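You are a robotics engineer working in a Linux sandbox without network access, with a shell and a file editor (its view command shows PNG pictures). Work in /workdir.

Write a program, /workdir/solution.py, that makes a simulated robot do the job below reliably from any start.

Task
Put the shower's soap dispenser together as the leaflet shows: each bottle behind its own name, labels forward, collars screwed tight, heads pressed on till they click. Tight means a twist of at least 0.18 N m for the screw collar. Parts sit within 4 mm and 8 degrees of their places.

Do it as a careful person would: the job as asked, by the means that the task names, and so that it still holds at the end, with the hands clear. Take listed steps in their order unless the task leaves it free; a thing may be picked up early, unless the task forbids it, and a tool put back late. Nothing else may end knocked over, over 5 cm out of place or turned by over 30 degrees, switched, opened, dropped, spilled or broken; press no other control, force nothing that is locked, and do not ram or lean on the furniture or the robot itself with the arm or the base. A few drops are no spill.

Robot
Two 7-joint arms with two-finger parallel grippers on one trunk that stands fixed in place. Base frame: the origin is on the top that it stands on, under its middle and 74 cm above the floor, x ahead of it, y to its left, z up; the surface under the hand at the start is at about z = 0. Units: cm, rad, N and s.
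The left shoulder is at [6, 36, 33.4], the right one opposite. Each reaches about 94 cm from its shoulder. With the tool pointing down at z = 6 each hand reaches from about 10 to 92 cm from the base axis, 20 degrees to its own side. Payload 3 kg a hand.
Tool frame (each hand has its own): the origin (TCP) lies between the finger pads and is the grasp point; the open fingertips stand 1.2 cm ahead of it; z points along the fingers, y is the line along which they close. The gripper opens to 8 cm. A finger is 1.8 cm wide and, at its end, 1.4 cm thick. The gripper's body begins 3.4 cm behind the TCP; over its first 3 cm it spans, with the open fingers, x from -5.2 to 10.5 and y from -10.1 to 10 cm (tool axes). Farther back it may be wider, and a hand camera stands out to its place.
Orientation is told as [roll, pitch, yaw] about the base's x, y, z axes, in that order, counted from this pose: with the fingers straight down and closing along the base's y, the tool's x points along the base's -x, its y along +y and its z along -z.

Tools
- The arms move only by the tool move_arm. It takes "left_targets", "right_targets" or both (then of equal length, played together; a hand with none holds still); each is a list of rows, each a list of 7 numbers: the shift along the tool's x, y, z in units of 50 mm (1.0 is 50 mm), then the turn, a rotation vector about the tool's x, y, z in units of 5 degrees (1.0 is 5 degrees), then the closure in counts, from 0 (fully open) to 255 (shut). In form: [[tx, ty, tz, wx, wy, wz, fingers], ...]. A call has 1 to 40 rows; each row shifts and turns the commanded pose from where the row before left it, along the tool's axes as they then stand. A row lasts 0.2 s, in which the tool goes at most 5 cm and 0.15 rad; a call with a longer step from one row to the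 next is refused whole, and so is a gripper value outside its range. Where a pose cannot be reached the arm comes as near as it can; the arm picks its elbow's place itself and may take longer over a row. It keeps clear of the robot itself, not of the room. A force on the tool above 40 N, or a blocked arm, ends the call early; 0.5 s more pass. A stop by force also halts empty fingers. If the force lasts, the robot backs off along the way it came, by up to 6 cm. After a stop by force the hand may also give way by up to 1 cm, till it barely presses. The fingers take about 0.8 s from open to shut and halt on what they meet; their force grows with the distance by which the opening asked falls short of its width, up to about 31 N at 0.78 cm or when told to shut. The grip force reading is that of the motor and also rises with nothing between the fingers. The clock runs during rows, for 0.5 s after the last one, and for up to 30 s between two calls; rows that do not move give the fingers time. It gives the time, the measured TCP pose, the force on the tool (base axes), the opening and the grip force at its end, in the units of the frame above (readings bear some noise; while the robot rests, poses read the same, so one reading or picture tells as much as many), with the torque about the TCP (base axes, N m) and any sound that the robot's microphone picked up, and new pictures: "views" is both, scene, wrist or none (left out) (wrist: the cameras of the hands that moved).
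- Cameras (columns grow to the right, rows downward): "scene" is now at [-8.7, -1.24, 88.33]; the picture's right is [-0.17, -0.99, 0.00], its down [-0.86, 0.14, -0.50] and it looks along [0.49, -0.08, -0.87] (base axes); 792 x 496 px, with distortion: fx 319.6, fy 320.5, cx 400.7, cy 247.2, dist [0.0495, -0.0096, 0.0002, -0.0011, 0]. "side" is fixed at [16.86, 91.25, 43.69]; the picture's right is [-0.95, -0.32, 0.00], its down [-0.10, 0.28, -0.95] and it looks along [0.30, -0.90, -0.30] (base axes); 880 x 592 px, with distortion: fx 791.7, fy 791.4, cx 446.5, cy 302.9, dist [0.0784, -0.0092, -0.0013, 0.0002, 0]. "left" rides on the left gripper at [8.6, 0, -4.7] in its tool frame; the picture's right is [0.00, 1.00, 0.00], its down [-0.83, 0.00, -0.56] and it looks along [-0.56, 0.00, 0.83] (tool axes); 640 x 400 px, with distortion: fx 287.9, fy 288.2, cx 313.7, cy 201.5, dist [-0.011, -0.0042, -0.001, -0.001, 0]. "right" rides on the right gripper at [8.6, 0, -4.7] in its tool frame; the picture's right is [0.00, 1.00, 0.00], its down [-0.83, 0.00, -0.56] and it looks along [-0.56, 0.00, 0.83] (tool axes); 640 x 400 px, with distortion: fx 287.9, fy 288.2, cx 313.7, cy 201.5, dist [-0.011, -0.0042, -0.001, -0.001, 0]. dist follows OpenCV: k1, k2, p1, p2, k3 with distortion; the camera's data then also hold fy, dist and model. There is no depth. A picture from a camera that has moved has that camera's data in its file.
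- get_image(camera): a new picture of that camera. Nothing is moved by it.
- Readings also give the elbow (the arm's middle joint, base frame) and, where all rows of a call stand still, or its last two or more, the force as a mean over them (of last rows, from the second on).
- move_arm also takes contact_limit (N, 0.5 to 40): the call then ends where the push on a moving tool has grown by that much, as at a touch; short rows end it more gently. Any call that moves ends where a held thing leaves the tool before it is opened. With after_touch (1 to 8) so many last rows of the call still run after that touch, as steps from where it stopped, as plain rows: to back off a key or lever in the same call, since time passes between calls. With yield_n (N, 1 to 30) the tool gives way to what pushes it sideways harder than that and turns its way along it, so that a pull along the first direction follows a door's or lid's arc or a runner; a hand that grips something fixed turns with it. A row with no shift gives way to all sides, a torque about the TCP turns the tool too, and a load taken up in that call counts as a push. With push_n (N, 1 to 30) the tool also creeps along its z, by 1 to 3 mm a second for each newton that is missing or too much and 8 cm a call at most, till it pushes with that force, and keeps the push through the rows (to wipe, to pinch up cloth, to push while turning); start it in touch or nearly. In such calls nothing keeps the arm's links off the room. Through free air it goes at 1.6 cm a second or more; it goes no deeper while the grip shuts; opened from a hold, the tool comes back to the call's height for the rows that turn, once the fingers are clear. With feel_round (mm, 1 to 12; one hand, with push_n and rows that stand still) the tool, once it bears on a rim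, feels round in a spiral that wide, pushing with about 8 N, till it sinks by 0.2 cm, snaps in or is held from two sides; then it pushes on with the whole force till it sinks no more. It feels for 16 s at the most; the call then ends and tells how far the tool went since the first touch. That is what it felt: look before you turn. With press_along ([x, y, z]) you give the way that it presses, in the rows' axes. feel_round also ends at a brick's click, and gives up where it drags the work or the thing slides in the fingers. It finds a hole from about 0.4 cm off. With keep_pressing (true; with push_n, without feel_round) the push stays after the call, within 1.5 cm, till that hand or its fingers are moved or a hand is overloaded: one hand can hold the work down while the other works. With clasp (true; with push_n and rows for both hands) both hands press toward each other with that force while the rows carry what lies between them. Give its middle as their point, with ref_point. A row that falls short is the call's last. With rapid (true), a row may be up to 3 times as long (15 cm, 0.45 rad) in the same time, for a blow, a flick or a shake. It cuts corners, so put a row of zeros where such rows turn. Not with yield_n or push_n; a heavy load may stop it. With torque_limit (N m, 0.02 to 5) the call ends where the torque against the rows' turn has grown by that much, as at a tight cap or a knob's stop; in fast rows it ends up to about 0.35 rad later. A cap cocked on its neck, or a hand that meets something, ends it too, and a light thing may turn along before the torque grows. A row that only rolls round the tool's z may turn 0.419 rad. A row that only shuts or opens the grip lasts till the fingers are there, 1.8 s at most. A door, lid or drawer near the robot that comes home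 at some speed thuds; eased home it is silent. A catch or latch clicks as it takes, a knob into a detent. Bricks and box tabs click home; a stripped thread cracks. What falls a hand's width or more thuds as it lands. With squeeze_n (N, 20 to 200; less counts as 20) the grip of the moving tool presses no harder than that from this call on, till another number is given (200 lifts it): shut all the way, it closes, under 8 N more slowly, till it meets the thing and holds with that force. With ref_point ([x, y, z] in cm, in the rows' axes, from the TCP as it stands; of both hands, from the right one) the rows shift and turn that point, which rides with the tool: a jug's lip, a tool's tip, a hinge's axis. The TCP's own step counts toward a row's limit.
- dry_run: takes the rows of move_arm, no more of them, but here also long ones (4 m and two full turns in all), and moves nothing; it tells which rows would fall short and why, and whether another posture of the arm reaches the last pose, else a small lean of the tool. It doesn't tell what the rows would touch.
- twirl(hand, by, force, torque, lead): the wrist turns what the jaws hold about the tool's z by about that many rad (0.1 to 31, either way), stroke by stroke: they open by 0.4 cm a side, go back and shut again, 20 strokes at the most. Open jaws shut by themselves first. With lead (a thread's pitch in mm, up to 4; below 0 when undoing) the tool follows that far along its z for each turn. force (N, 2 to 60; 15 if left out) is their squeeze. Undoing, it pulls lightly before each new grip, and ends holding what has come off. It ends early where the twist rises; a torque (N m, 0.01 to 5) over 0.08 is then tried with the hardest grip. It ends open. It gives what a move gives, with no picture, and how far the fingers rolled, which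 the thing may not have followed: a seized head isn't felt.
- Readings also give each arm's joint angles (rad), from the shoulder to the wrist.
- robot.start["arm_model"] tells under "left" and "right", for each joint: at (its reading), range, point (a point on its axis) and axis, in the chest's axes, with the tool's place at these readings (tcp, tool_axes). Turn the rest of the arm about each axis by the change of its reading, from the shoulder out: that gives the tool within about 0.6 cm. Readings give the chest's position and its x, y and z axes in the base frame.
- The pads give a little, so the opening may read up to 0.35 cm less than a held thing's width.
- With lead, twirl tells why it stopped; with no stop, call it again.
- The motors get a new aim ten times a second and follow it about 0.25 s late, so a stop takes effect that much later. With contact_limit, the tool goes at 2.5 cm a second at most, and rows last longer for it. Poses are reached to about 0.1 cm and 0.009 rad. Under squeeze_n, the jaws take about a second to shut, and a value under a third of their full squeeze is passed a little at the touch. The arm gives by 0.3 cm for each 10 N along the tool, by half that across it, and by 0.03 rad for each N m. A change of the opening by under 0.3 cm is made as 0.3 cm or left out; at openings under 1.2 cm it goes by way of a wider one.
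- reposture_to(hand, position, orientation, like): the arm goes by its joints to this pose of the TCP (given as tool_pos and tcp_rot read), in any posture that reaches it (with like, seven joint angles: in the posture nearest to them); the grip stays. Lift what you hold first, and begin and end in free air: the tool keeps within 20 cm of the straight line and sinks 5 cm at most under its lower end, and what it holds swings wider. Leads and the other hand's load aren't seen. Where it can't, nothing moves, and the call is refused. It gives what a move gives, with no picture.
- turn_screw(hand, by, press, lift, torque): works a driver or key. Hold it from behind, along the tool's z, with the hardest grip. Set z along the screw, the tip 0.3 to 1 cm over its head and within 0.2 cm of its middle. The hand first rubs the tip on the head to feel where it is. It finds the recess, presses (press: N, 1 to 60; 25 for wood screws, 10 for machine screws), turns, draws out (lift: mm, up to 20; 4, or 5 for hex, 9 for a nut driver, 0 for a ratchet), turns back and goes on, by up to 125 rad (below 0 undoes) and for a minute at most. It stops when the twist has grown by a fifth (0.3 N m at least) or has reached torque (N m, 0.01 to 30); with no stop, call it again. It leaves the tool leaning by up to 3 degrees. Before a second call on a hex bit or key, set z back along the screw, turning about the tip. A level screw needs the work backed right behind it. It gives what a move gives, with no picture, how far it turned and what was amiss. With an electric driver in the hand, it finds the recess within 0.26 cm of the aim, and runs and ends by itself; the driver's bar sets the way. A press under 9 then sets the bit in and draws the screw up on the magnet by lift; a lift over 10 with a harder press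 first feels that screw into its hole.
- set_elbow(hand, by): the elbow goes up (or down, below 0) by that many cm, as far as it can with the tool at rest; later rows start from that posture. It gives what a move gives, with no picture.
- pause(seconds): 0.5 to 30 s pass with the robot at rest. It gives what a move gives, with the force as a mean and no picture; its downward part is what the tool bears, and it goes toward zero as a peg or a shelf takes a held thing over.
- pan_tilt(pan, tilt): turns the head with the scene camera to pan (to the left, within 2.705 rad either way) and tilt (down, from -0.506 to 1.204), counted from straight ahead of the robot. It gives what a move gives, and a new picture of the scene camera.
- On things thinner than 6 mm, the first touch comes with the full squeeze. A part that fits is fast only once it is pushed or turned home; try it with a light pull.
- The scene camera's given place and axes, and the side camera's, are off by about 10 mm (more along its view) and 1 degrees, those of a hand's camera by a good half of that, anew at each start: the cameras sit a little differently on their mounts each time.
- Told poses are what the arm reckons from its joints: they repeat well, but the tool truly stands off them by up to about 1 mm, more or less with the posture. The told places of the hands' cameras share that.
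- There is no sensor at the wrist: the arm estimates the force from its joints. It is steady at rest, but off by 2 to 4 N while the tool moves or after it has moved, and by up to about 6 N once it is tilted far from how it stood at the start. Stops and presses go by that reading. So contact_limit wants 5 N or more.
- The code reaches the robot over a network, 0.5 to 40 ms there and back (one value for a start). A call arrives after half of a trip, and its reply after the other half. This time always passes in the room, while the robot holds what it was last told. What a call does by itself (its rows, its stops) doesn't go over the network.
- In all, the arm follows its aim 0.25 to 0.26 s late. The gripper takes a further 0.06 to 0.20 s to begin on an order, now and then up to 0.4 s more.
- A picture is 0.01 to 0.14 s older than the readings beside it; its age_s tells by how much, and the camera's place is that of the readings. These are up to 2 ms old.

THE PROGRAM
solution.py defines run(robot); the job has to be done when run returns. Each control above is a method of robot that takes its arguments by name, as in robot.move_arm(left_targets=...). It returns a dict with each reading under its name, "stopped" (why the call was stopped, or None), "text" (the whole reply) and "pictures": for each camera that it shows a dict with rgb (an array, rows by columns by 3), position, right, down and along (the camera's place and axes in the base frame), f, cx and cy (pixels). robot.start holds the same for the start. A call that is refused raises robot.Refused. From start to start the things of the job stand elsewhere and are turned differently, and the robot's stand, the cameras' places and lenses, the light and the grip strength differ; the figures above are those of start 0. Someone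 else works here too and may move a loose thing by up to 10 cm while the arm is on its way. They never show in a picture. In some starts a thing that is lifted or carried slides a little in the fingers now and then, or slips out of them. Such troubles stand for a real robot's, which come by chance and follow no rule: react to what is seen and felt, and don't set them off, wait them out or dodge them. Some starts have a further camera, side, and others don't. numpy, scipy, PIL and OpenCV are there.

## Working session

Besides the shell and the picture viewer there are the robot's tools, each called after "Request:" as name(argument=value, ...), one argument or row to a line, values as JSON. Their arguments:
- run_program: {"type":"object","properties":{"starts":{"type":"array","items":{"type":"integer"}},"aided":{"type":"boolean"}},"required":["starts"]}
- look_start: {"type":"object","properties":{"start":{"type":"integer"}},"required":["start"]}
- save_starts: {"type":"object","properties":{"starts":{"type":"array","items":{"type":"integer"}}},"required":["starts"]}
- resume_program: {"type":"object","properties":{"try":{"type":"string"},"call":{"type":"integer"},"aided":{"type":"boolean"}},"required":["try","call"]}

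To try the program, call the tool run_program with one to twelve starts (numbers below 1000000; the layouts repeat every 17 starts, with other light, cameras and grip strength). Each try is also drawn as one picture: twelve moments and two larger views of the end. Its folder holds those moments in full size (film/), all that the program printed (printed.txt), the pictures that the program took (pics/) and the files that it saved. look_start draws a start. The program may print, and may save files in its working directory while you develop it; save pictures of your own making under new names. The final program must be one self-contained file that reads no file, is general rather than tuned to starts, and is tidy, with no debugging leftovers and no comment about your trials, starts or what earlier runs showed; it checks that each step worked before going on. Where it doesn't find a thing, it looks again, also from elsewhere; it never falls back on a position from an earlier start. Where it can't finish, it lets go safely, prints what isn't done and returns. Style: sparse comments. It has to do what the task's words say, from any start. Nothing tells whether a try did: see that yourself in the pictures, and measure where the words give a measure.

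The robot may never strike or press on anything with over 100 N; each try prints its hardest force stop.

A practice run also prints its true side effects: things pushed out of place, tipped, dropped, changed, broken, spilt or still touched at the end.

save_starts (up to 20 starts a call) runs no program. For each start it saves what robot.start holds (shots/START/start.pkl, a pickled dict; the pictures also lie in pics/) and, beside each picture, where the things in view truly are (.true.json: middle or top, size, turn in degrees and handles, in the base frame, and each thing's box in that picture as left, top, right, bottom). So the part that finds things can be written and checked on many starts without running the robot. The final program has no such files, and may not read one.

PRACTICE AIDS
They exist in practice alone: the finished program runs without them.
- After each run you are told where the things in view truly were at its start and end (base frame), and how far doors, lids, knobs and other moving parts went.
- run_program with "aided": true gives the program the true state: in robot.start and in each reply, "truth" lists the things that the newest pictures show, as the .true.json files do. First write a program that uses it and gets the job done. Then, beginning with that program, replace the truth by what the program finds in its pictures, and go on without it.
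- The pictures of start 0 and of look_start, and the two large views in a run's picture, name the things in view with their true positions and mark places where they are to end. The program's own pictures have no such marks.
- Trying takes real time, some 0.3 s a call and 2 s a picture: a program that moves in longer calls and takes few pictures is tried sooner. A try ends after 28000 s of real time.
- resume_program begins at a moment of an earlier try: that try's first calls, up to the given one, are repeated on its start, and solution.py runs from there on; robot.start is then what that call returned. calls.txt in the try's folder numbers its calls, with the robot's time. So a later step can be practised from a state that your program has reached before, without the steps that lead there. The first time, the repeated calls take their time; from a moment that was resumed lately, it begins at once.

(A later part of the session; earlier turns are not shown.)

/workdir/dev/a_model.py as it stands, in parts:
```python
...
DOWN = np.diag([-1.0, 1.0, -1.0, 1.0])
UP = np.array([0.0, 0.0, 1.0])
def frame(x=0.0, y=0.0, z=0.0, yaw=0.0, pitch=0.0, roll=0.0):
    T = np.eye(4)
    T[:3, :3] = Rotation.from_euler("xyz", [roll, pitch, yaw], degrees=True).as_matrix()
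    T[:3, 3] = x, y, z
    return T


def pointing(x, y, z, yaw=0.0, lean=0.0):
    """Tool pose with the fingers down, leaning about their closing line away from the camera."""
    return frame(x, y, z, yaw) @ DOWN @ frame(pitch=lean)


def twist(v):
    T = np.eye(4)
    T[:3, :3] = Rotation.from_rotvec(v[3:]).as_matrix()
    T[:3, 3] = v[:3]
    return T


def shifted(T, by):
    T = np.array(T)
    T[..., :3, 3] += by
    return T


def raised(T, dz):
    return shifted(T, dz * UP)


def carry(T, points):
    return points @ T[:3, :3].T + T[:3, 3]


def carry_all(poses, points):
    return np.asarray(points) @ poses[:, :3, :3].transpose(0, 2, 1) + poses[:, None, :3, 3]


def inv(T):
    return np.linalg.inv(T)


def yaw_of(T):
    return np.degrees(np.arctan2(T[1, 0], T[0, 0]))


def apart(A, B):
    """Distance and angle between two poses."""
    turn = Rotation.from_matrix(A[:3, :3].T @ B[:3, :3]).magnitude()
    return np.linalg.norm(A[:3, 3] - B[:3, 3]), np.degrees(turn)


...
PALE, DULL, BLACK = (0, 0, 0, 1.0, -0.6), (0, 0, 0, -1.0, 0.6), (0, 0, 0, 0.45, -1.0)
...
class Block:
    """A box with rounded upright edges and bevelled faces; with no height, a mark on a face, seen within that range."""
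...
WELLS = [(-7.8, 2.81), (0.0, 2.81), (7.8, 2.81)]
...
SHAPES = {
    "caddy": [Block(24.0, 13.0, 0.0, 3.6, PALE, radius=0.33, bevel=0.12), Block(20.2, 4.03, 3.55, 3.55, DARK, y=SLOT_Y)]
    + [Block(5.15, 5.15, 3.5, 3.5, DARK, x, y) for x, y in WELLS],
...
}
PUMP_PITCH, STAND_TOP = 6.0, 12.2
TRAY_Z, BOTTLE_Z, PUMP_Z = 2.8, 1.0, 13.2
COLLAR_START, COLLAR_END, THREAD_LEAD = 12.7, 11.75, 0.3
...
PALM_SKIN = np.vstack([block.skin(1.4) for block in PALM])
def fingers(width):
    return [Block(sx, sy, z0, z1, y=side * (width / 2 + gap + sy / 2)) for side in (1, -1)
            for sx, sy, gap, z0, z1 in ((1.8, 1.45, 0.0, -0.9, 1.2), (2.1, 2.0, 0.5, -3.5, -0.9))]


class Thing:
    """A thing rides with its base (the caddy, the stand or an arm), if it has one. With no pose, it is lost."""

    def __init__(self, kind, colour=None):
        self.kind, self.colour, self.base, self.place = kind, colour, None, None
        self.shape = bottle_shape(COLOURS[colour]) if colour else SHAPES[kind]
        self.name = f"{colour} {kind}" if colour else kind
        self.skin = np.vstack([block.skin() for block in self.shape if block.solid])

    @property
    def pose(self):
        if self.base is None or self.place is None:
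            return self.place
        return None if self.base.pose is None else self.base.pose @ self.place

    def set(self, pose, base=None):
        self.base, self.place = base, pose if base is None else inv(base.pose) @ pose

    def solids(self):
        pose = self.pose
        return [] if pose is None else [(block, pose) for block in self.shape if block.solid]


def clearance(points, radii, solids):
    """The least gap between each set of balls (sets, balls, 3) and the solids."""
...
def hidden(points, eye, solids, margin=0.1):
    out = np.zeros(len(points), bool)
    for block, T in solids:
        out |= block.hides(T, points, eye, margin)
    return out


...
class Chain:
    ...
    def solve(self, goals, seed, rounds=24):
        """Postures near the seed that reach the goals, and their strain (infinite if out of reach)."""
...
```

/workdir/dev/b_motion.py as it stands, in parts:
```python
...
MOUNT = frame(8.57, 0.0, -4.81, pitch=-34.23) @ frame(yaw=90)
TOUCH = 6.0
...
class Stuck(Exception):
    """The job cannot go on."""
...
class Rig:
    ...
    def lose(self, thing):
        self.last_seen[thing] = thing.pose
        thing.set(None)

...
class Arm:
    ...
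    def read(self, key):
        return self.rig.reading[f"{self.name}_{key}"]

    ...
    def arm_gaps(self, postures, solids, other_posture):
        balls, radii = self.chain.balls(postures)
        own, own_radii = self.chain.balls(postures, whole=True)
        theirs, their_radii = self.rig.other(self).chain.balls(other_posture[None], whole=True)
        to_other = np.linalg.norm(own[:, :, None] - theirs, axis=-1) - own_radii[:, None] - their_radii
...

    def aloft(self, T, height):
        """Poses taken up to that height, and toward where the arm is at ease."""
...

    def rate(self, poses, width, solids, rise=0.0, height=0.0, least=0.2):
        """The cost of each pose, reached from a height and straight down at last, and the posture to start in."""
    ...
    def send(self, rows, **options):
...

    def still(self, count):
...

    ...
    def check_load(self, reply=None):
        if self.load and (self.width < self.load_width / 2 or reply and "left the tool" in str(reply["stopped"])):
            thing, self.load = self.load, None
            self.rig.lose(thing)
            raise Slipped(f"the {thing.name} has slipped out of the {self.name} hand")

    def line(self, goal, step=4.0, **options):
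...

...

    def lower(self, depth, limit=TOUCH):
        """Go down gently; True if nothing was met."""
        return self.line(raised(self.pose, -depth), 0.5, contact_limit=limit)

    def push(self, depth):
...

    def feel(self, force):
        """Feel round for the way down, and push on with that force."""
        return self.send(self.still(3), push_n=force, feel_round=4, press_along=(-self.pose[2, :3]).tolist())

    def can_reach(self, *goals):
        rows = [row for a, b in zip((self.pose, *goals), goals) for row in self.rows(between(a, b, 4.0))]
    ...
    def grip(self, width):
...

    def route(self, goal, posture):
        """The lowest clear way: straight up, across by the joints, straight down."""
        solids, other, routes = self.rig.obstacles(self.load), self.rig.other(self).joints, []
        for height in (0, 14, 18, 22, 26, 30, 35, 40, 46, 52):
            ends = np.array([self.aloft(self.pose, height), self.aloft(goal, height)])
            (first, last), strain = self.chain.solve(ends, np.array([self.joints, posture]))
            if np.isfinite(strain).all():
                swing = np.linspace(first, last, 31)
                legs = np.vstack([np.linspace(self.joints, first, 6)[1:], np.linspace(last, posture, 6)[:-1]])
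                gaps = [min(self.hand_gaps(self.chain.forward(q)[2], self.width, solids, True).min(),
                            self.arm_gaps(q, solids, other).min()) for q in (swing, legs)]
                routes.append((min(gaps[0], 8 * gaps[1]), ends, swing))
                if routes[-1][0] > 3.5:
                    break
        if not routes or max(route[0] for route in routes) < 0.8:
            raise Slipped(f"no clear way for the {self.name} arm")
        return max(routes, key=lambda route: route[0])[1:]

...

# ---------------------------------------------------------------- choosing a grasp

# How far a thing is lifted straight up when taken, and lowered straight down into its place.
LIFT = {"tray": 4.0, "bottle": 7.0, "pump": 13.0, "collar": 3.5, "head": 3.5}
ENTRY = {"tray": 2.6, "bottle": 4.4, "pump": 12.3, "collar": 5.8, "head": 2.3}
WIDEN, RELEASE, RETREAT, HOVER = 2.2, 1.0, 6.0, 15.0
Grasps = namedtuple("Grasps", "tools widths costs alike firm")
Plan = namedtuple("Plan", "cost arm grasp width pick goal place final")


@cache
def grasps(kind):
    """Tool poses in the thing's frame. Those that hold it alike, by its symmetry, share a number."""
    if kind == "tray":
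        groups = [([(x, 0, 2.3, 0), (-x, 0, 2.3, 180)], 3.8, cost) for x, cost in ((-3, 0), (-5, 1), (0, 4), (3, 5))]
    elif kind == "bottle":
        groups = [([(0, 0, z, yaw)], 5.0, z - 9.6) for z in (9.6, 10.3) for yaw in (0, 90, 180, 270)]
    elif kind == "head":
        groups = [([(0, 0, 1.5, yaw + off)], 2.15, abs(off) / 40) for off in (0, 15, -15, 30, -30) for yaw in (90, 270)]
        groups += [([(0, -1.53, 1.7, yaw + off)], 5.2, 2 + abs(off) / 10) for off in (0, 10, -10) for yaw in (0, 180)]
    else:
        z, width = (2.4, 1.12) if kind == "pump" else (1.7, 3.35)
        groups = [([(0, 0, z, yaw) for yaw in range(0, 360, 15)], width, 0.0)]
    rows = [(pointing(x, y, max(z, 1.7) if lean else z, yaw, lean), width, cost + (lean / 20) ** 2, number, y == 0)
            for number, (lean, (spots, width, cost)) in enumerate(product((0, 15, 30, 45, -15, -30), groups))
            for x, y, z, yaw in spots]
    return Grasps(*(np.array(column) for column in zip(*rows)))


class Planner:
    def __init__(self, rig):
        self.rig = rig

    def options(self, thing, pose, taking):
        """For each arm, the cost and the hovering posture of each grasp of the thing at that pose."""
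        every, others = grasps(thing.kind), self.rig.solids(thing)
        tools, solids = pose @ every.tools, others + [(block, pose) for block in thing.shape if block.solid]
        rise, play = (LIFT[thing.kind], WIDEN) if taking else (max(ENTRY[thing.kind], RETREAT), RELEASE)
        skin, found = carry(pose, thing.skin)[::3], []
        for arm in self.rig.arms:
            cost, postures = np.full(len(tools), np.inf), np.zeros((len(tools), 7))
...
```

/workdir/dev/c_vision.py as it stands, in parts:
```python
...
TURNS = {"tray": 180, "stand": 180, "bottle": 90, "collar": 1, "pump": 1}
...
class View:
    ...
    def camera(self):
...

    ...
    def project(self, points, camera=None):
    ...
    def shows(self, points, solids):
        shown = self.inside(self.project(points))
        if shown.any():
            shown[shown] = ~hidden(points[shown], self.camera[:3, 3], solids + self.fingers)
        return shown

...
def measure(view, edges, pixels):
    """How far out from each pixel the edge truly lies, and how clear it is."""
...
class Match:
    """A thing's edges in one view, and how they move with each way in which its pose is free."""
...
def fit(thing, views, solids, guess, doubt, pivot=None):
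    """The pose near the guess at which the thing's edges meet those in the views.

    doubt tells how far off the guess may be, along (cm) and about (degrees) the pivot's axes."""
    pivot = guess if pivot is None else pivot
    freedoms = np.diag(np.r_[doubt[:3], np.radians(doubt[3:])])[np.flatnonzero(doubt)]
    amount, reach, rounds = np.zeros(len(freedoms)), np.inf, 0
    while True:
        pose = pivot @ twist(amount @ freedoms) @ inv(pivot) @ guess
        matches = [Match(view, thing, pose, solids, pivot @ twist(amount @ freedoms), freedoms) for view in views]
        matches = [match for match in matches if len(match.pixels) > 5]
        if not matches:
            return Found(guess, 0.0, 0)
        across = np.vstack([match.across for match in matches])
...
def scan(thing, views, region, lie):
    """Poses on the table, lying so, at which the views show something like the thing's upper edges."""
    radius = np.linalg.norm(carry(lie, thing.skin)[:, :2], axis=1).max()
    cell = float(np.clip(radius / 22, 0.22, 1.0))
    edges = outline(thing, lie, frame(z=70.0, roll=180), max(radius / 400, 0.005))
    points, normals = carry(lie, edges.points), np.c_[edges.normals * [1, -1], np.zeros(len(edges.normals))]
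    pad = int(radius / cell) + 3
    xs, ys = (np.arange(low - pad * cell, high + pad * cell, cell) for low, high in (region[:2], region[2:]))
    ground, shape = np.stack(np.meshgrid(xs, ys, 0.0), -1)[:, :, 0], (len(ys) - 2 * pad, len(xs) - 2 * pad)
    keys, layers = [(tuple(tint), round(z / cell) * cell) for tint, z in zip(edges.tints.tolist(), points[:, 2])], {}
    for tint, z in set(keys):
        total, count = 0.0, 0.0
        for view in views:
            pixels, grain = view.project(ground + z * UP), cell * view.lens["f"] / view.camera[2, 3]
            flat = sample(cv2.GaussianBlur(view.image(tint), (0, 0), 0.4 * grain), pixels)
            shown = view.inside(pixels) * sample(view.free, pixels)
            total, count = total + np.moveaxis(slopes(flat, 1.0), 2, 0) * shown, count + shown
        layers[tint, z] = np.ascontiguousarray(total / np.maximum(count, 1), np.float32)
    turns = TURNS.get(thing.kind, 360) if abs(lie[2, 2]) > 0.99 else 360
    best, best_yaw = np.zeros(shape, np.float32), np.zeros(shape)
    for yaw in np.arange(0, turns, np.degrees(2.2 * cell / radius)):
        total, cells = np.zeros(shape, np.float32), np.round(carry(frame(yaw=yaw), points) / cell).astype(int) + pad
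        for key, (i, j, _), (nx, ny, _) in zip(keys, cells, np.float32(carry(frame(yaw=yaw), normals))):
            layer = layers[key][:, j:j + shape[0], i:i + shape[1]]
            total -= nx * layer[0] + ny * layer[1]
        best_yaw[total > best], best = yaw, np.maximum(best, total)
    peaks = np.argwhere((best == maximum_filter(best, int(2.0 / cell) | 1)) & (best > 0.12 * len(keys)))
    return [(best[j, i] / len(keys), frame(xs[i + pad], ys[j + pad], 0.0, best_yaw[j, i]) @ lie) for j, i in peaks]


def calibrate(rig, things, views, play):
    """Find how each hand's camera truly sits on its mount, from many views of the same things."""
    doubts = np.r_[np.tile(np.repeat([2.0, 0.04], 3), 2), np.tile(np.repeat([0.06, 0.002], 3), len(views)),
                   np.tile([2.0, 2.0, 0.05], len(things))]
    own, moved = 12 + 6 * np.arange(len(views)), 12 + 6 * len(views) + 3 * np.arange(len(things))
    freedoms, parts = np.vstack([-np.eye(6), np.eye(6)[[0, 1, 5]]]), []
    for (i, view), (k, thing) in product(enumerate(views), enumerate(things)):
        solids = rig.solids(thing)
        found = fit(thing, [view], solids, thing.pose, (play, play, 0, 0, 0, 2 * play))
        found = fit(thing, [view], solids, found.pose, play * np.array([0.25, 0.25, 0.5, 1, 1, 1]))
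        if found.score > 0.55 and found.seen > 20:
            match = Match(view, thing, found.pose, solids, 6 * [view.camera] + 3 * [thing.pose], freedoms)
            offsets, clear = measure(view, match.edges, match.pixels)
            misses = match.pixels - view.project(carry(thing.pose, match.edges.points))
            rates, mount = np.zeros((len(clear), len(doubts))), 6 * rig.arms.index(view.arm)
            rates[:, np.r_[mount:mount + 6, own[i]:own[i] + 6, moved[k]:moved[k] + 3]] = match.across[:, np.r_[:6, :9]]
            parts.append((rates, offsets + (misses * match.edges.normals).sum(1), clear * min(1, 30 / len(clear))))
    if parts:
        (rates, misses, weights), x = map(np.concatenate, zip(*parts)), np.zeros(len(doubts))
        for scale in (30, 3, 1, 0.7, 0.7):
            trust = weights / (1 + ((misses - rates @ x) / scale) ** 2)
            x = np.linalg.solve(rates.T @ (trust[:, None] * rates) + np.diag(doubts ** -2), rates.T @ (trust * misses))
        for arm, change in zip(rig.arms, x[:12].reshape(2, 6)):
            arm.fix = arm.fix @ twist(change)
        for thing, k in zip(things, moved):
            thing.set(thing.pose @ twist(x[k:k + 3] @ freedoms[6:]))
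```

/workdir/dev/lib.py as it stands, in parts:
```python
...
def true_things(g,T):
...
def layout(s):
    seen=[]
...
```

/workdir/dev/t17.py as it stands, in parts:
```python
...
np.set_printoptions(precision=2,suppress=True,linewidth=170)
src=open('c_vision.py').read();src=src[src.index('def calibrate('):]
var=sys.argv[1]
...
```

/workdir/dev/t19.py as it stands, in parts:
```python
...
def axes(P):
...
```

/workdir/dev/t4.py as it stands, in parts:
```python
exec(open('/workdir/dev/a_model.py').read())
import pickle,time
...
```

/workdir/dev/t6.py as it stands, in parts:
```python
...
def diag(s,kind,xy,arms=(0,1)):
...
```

View /workdir/v/a.png

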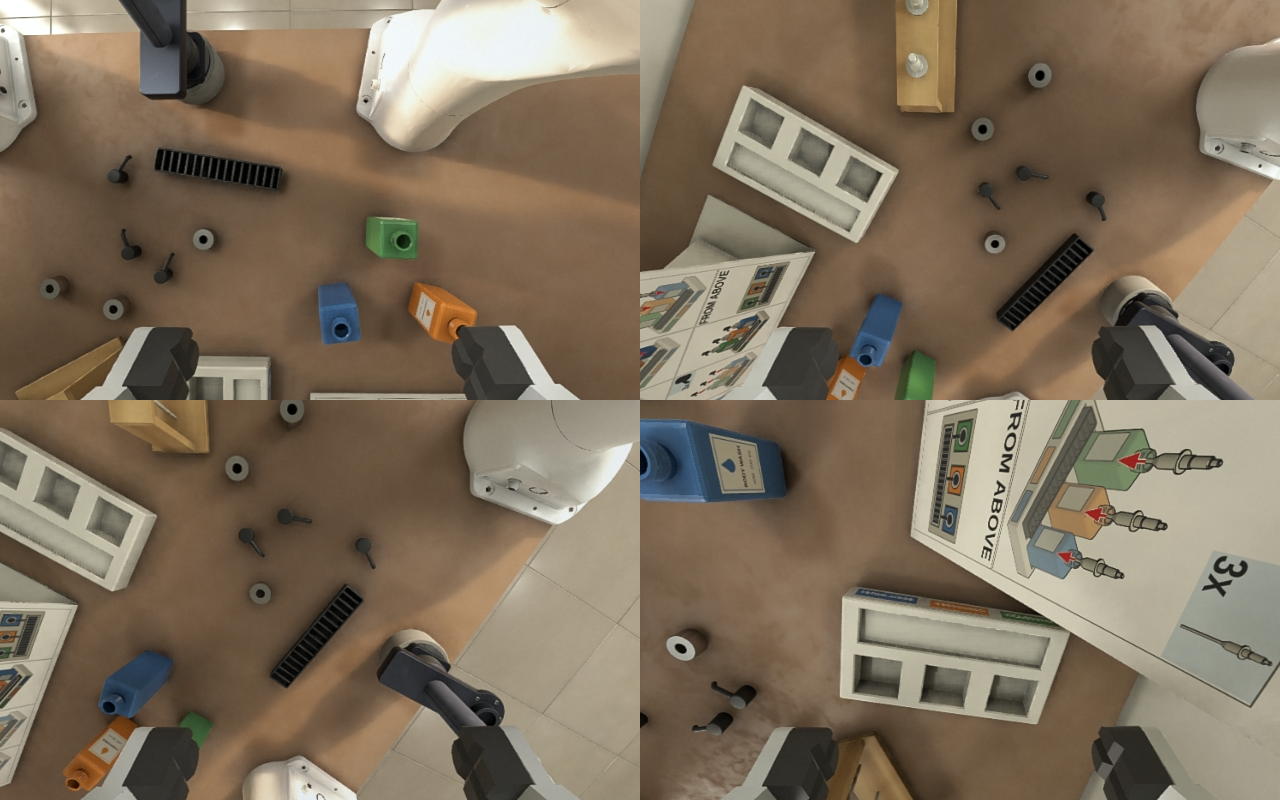

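```bash
cd /workdir/dev; cp -r /workdir/dev /tmp/dev_015 2>/dev/null; python - <<'E'
import re
def sub(f,a,b,n=1):
    s=open(f).read();assert s.count(a)>=1,(f,a);open(f,'w').write(s.replace(a,b) if n==0 else s.replace(a,b,n))
# model
sub('a_model.py','''def apart(A, B):''','''def tilt_of(T):
    return np.degrees(np.arccos(np.clip(T[2, 2], -1, 1)))


def apart(A, B):''')
sub('a_model.py','''        self.kind, self.colour, self.base, self.place = kind, colour, None, None
''','''        self.kind, self.colour, self.base, self.place, self.haunts = kind, colour, None, None, []
''')
sub('a_model.py','''    def set(self, pose, base=None):''','''    @property
    def fallen(self):
        return tilt_of(self.pose) > 12

    def set(self, pose, base=None):''')
sub('a_model.py','''    def solids(self):
        pose = self.pose
''','''    def pivot(self, pose):
        """A level frame to turn the thing about."""
        return frame(*(carry(pose, self.shape[0].pose[:3, 3]) if tilt_of(pose) > 1 else pose[:3, 3]))

    def lies(self):
        """The ways in which it may come to rest on the table, or lean on something."""
        turns = [frame(roll=tilt) for tilt in TILTS.get(self.kind, [0])]
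        turns += [frame(pitch=side * 90) @ frame(yaw=side * 11) for side in (1, -1) if self.kind == "head"]
        corners = np.vstack([block.corners for block in self.shape])
        return [shifted(T, -carry(T, corners.mean(0)) * [1, 1, 0] - carry(T, corners)[:, 2].min() * UP) for T in turns]

    def solids(self):
        pose = self.pose
''')
sub('a_model.py','''PUMP_PITCH, STAND_TOP = 6.0, 12.2
''','''TILTS = {"bottle": (0, 25, 45, 68, 90, 110), "pump": (40, 65, 85), "tray": (0, 90, 180), "collar": (0, 90, 180), "head": (0, 180)}
CADDY_TOP, PUMP_PITCH, STAND_TOP = 3.6, 6.0, 12.2
''')
sub('a_model.py','''Block(24.0, 13.0, 0.0, 3.6, PALE''','''Block(24.0, 13.0, 0.0, 3.6, PALE''')
# vision
sub('c_vision.py','''            shown[shown] = ~hidden(points[shown], self.camera[:3, 3], solids + self.fingers)
''','''            outside = clearance(points[shown, None], 0.0, solids) > -0.15
            shown[shown] = outside & ~hidden(points[shown], self.camera[:3, 3], solids + self.fingers)
''')
sub('c_vision.py','''    doubt tells how far off the guess may be, along (cm) and about (degrees) the pivot's axes."""
    pivot = guess if pivot is None else pivot
''','''    doubt tells how far off the guess may be, along (cm) and about (degrees) the pivot's axes."""
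    pivot = thing.pivot(guess) if pivot is None else pivot
''')
sub('c_vision.py','''    turns = TURNS.get(thing.kind, 360) if abs(lie[2, 2]) > 0.99 else 360
''','''    turns = TURNS.get(thing.kind, 360) if tilt_of(lie) < 1 else 360
''')
s=open('c_vision.py').read();i=s.index('def calibrate')
s=s[:i]+'''def calibrate(rig, thing, views):
    """Find how each hand's camera truly sits on its mount, from many views of one thing."""
    doubts = np.r_[np.tile(np.repeat([2.0, 0.04], 3), 2), np.tile(np.repeat([0.06, 0.002], 3), len(views)), 2.0, 2.0, 0.05]
    freedoms, solids, parts = np.vstack([-np.eye(6), np.eye(6)[[0, 1, 5]]]), rig.solids(thing), []
    for index, view in enumerate(views):
        found = fit(thing, [view], solids, thing.pose, (2, 2, 0, 0, 0, 4))
        found = fit(thing, [view], solids, found.pose, (0.5, 0.5, 1, 2, 2, 2))
        if found.score > 0.55 and found.seen > 20:
            match = Match(view, thing, found.pose, solids, 6 * [view.camera] + 3 * [thing.pose], freedoms)
            offsets, clear = measure(view, match.edges, match.pixels)
            misses = match.pixels - view.project(carry(thing.pose, match.edges.points))
            rates, mount, own = np.zeros((len(clear), len(doubts))), 6 * rig.arms.index(view.arm), 12 + 6 * index
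            rates[:, np.r_[mount:mount + 6, own:own + 6, -3:0]] = match.across[:, np.r_[:6, :9]]
            parts.append((rates, offsets + (misses * match.edges.normals).sum(1), clear * min(1, 30 / len(clear))))
    if parts:
        (rates, misses, weights), x = map(np.concatenate, zip(*parts)), np.zeros(len(doubts))
        for scale in (30, 3, 1, 0.7, 0.7):
            trust = weights / (1 + ((misses - rates @ x) / scale) ** 2)
            x = np.linalg.solve(rates.T @ (trust[:, None] * rates) + np.diag(doubts ** -2), rates.T @ (trust * misses))
        for arm, change in zip(rig.arms, x[:12].reshape(2, 6)):
            arm.fix = arm.fix @ twist(change)
        thing.set(thing.pose @ twist(x[-3:] @ freedoms[6:]))
'''
open('c_vision.py','w').write(s)
# motion
sub('b_motion.py','''                            self.arm_gaps(q, solids, other).min()) for q in (swing, legs)]''','''                            self.arm_gaps(q, solids, other).min() + 0.7) for q in (swing, legs)]''')
sub('b_motion.py','''            self.rig.lose(thing)
            raise Slipped''','''            self.rig.lose(thing)
            self.grip(self.load_width + RELEASE)
            raise Slipped''')
sub('b_motion.py','''    def lower(self, depth, limit=TOUCH):
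        """Go down gently; True if nothing was met."""
        return self.line(raised(self.pose, -depth), 0.5, contact_limit=limit)
''','''    def lower(self, depth, step=0.5):
        """Go down gently; True if nothing was met."""
        return self.line(raised(self.pose, -depth), step, contact_limit=TOUCH)
''')
sub('b_motion.py','''    def feel(self, force):
        """Feel round for the way down, and push on with that force."""
        return self.send(self.still(3), push_n=force, feel_round=4, press_along=(-self.pose[2, :3]).tolist())

''','')
s=open('b_motion.py').read();i=s.index('# ---------------------------------------------------------------- choosing a grasp')
s=s[:i]+'''# ---------------------------------------------------------------- choosing a grasp

# How far a thing is lifted straight up when taken, and lowered straight down into its place.
LIFT = {"tray": 4.0, "bottle": 7.0, "pump": 13.0, "collar": 3.5, "head": 3.5}
ENTRY = {"tray": 2.6, "bottle": 4.4, "pump": 12.3, "collar": 5.8, "head": 1.8}
WIDEN, RELEASE, RETREAT, HOVER = 2.2, 1.0, 6.0, 15.0
Grasps = namedtuple("Grasps", "tools widths costs alike firm")
Plan = namedtuple("Plan", "cost arm grasp width posture stop")


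@cache
def grasps(kind, fallen):
    """Tool poses in the thing's frame. Those that hold it alike, by its symmetry, share a number."""
    if kind == "tray":
        groups = [([(x, 0, 2.3, 0), (-x, 0, 2.3, 180)], 3.8, cost) for x, cost in ((-3, 0), (-5, 1), (0, 4), (3, 5))]
    elif kind == "bottle":
        groups = [([(0, 0, z, yaw)], 5.0, z - 9.6) for z in (9.6, 10.3) for yaw in (0, 90, 180, 270)]
    elif kind == "head":
        groups = [([(0, 0, 1.5, 90 + off)], 2.15, abs(abs(off) - 15) / 40) for off in (0, 15, -15, 30, -30)]
        groups += [([(0, 0, 1.5, 270 + off)], 2.15, 0.5 + abs(off) / 15) for off in (0, 15, -15, 30, -30)]
        groups += [([(0, -1.53, 1.7, yaw + off)], 5.2, 2 + abs(off) / 10) for off in (0, 10, -10) for yaw in (0, 180)]
    else:
        z, width = (2.4, 1.12) if kind == "pump" else (1.7, 3.35)
        groups = [([(0, 0, z, yaw) for yaw in range(0, 360, 15)], width, 0.0)]
    leans, rows = (0, 15, 30, 45, -15, -30) + (-45, -60, -75, 60, 75) * fallen, []
    for number, (lean, (spots, width, cost)) in enumerate(product(leans, groups)):
        for x, y, z, yaw in spots:
            tool = pointing(x, y, max(z, 1.7) if lean and not fallen else z, yaw, lean)
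            shallow = frame(z=-0.55 if fallen and width < 3 else 0.0)
            rows.append((tool @ shallow, width, cost + (lean / (50 if fallen else 20)) ** 2, number, y == 0))
    return Grasps(*(np.array(column) for column in zip(*rows)))


class Planner:
    def __init__(self, rig):
        self.rig = rig

    def options(self, thing, pose, taking):
        """For each arm, the cost and the hovering posture of each grasp of the thing at that pose."""
        every, others = grasps(thing.kind, thing.fallen), self.rig.solids(thing)
        tools, solids = pose @ every.tools, others + [(block, pose) for block in thing.shape if block.solid]
        rise, play = (LIFT[thing.kind], WIDEN) if taking else (max(ENTRY[thing.kind], RETREAT), RELEASE)
        skin, usable, found = carry(pose, thing.skin)[::3], (every.firm | taking) & (tools[:, 2, 2] < -0.45), []
        for arm in self.rig.arms:
            cost, postures = np.full(len(tools), np.inf), np.zeros((len(tools), 7))
            for width in set(every.widths[usable]):
                some = usable & (every.widths == width)
                cost[some], postures[some] = arm.rate(tools[some], width + play, solids, rise, HOVER)
            eyes = arm.aloft(raised(tools, rise), HOVER) if taking else raised(tools, ENTRY[thing.kind])
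            for i in np.flatnonzero(np.isfinite(cost)):
                cost[i] += 3 * hidden(skin, (eyes[i] @ MOUNT)[:3, 3], others).mean() ** 2
            found.append((cost, postures))
        return found

    def match(self, thing, takes, puts, stop=None):
        """The best grasp for both taking and putting; stop is where the thing then stands, short of its goal."""
        every, plans = grasps(thing.kind, thing.fallen), []
        for arm, (take, first), (put, last) in zip(self.rig.arms, takes, puts):
            total = (take + every.costs)[:, None] + put + 0.12 * np.abs(first[:, None] - last).sum(2)
            total[every.alike[:, None] != every.alike] = np.inf
            i, j = np.unravel_index(total.argmin(), total.shape)
            end = None if stop is None else stop @ every.tools[j] @ inv(every.tools[i])
            plans.append(Plan(total[i, j], arm, every.tools[i], every.widths[i], first[i], end))
        return min(plans, key=lambda plan: plan.cost)

    def free_spots(self, thing):
        spots = np.array([(x, y, 2.0) for x in range(22, 60, 3) for y in range(-45, 46, 3)])
        room = clearance(spots[:, None], 0.0, self.rig.solids(thing)) - np.abs(thing.skin[:, :2]).max()
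        merit = np.minimum(room, 11) - 0.12 * np.abs(spots[:, 1]) - 0.1 * np.abs(spots[:, 0] - 38)
        chosen = []
        for i in np.argsort(-merit):
            if room[i] > 2 and all(np.linalg.norm(spots[i, :2] - spot) > 9 for spot in chosen):
                chosen.append(spots[i, :2])
        return chosen[:6]

    def detour(self, thing, takes, puts=None):
        """The way to a free spot on the table, at the cost of going on from there to the goal, if there is one."""
        plans = [self.match(thing, takes, takes)._replace(cost=np.inf)]
        for spot in self.free_spots(thing):
            for yaw in range(0, {"tray": 180, "collar": 1}.get(thing.kind, 360), 60):
                stop = frame(*spot, 0.0, yaw)
                there = self.options(thing, stop, True)
                plan = self.match(thing, takes, there, stop)
                plans.append(plan._replace(cost=plan.cost + 2 + (self.match(thing, there, puts).cost if puts else 0)))
            if min(plan.cost for plan in plans) < (np.inf if puts else 9):
                break
        return min(plans, key=lambda plan: plan.cost)

    def plan(self, things, goal):
        """The easiest of these like things to take to the goal (with none: to stand on a free spot), and the way."""
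        plans, tried = [], []
        for thing in things:
            takes = self.options(thing, thing.pose, True)
            puts = None if goal is None else self.options(thing, goal, False)
            plans.append((self.match(thing, takes, puts) if puts else self.detour(thing, takes), thing))
            tried.append((self.match(thing, takes, takes).cost, thing, takes, puts))
            if plans[-1][0].cost < 4.5:
                break
        _, thing, takes, puts = min(tried, key=lambda entry: entry[0])
        if puts and thing.kind != "pump" and min(plan.cost for plan, _ in plans) > 10:
            plans.append((self.detour(thing, takes, puts), thing))
        plan, thing = min(plans, key=lambda entry: entry[0].cost)
        if not np.isfinite(plan.cost):
            raise Stuck(f"no hand can take the {thing.name} to its place")
        return thing, plan
'''
open('b_motion.py','w').write(s)
E
cat > t29.py <<'E'
from show import *
# which head grasps show the spout, and clearance of the twirl's sweep in each layout
h=Thing('head');G=grasps('head',False)
for T,c in list(zip(G.tools,G.costs))[:10]+list(zip(G.tools,G.costs))[16:26]+list(zip(G.tools,G.costs))[64:74]:
    eye=(T@MOUNT)[:3,3];pts=np.array([(0,y,2.02) for y in np.linspace(-1.3,-4,10)]);F=[(b,T) for b in fingers(2.15)]
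    pump=np.array([(0,0,z) for z in np.linspace(-2.0,-5,10)]+[(x,0,-2.1) for x in(-.3,.3)])
    print(round(yaw_of(T)),round(tilt_of(T@DOWN)),round(c,1),'spout',(~hidden(pts,eye,F)).mean(),'pump',round((~hidden(pump,eye,F+[(b,np.eye(4)) for b in h.shape])).mean(),1),end=' | ')
print()
for s in range(17):
    T=true_things(globals(),layout(s));cad=[t for t in T if t.kind=='caddy'][0];S=[x for t in T if t.kind in('leaflet','stand') for x in t.solids()]
    print(s,[clearance(carry_all(np.array([pointing(*carry(cad.pose,np.r_[w,0])[:2],14,y) for y in range(0,360,10)]),PALM_SKIN),0,S).min().round(1).item() for w in WELLS],end=' ')
E
python t29.py
```

```text
-90 0 0.4 spout 1.0 pump 0.2 | -75 0 0.0 spout 1.0 pump 1.0 | -105 0 0.0 spout 1.0 pump 1.0 | -60 0 0.4 spout 1.0 pump 1.0 | -120 0 0.4 spout 1.0 pump 1.0 | 90 0 0.5 spout 1.0 pump 1.0 | 105 0 1.5 spout 1.0 pump 1.0 | 75 0 1.5 spout 1.0 pump 1.0 | 120 0 2.5 spout 0.6 pump 1.0 | 60 0 2.5 spout 0.6 pump 1.0 | -90 15 0.9 spout 1.0 pump 0.0 | -75 15 0.6 spout 1.0 pump 0.9 | -105 15 0.6 spout 1.0 pump 0.9 | -60 15 0.9 spout 1.0 pump 1.0 | -120 15 0.9 spout 1.0 pump 1.0 | 90 15 1.1 spout 1.0 pump 1.0 | 105 15 2.1 spout 1.0 pump 1.0 | 75 15 2.1 spout 1.0 pump 1.0 | 120 15 3.1 spout 0.8 pump 1.0 | 60 15 3.1 spout 0.8 pump 1.0 | -90 15 0.9 spout 1.0 pump 1.0 | -75 15 0.6 spout 1.0 pump 1.0 | -105 15 0.6 spout 1.0 pump 1.0 | -60 15 0.9 spout 1.0 pump 1.0 | -120 15 0.9 spout 1.0 pump 1.0 | 90 15 1.1 spout 1.0 pump 1.0 | 105 15 2.1 spout 1.0 pump 1.0 | 75 15 2.1 spout 1.0 pump 1.0 | 120 15 3.1 spout 0.3 pump 1.0 | 60 15 3.1 spout 0.3 pump 1.0 | 
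0 [12.9, 10.0, 5.4] 1 [5.0, 5.5, 5.5] 2 [6.4, 7.1, 8.4] 3 [6.2, 5.6, 6.1] 4 [8.7, 7.5, 5.2] 5 [6.4, 5.2, 5.3] 6 [6.9, 6.8, 5.7] 7 [5.2, 7.2, 13.6] 8 [14.5, 12.4, 6.3] 9 [6.4, 7.1, 4.4] 10 [5.1, 10.9, 14.3] 11 [10.3, 6.0, 5.2] 12 [5.2, 8.5, 99.0] 13 [8.9, 15.6, 99.0] 14 [14.7, 13.9, 7.2] 15 [6.1, 11.3, 18.2] 16 [10.1, 14.0, 16.5] 
```

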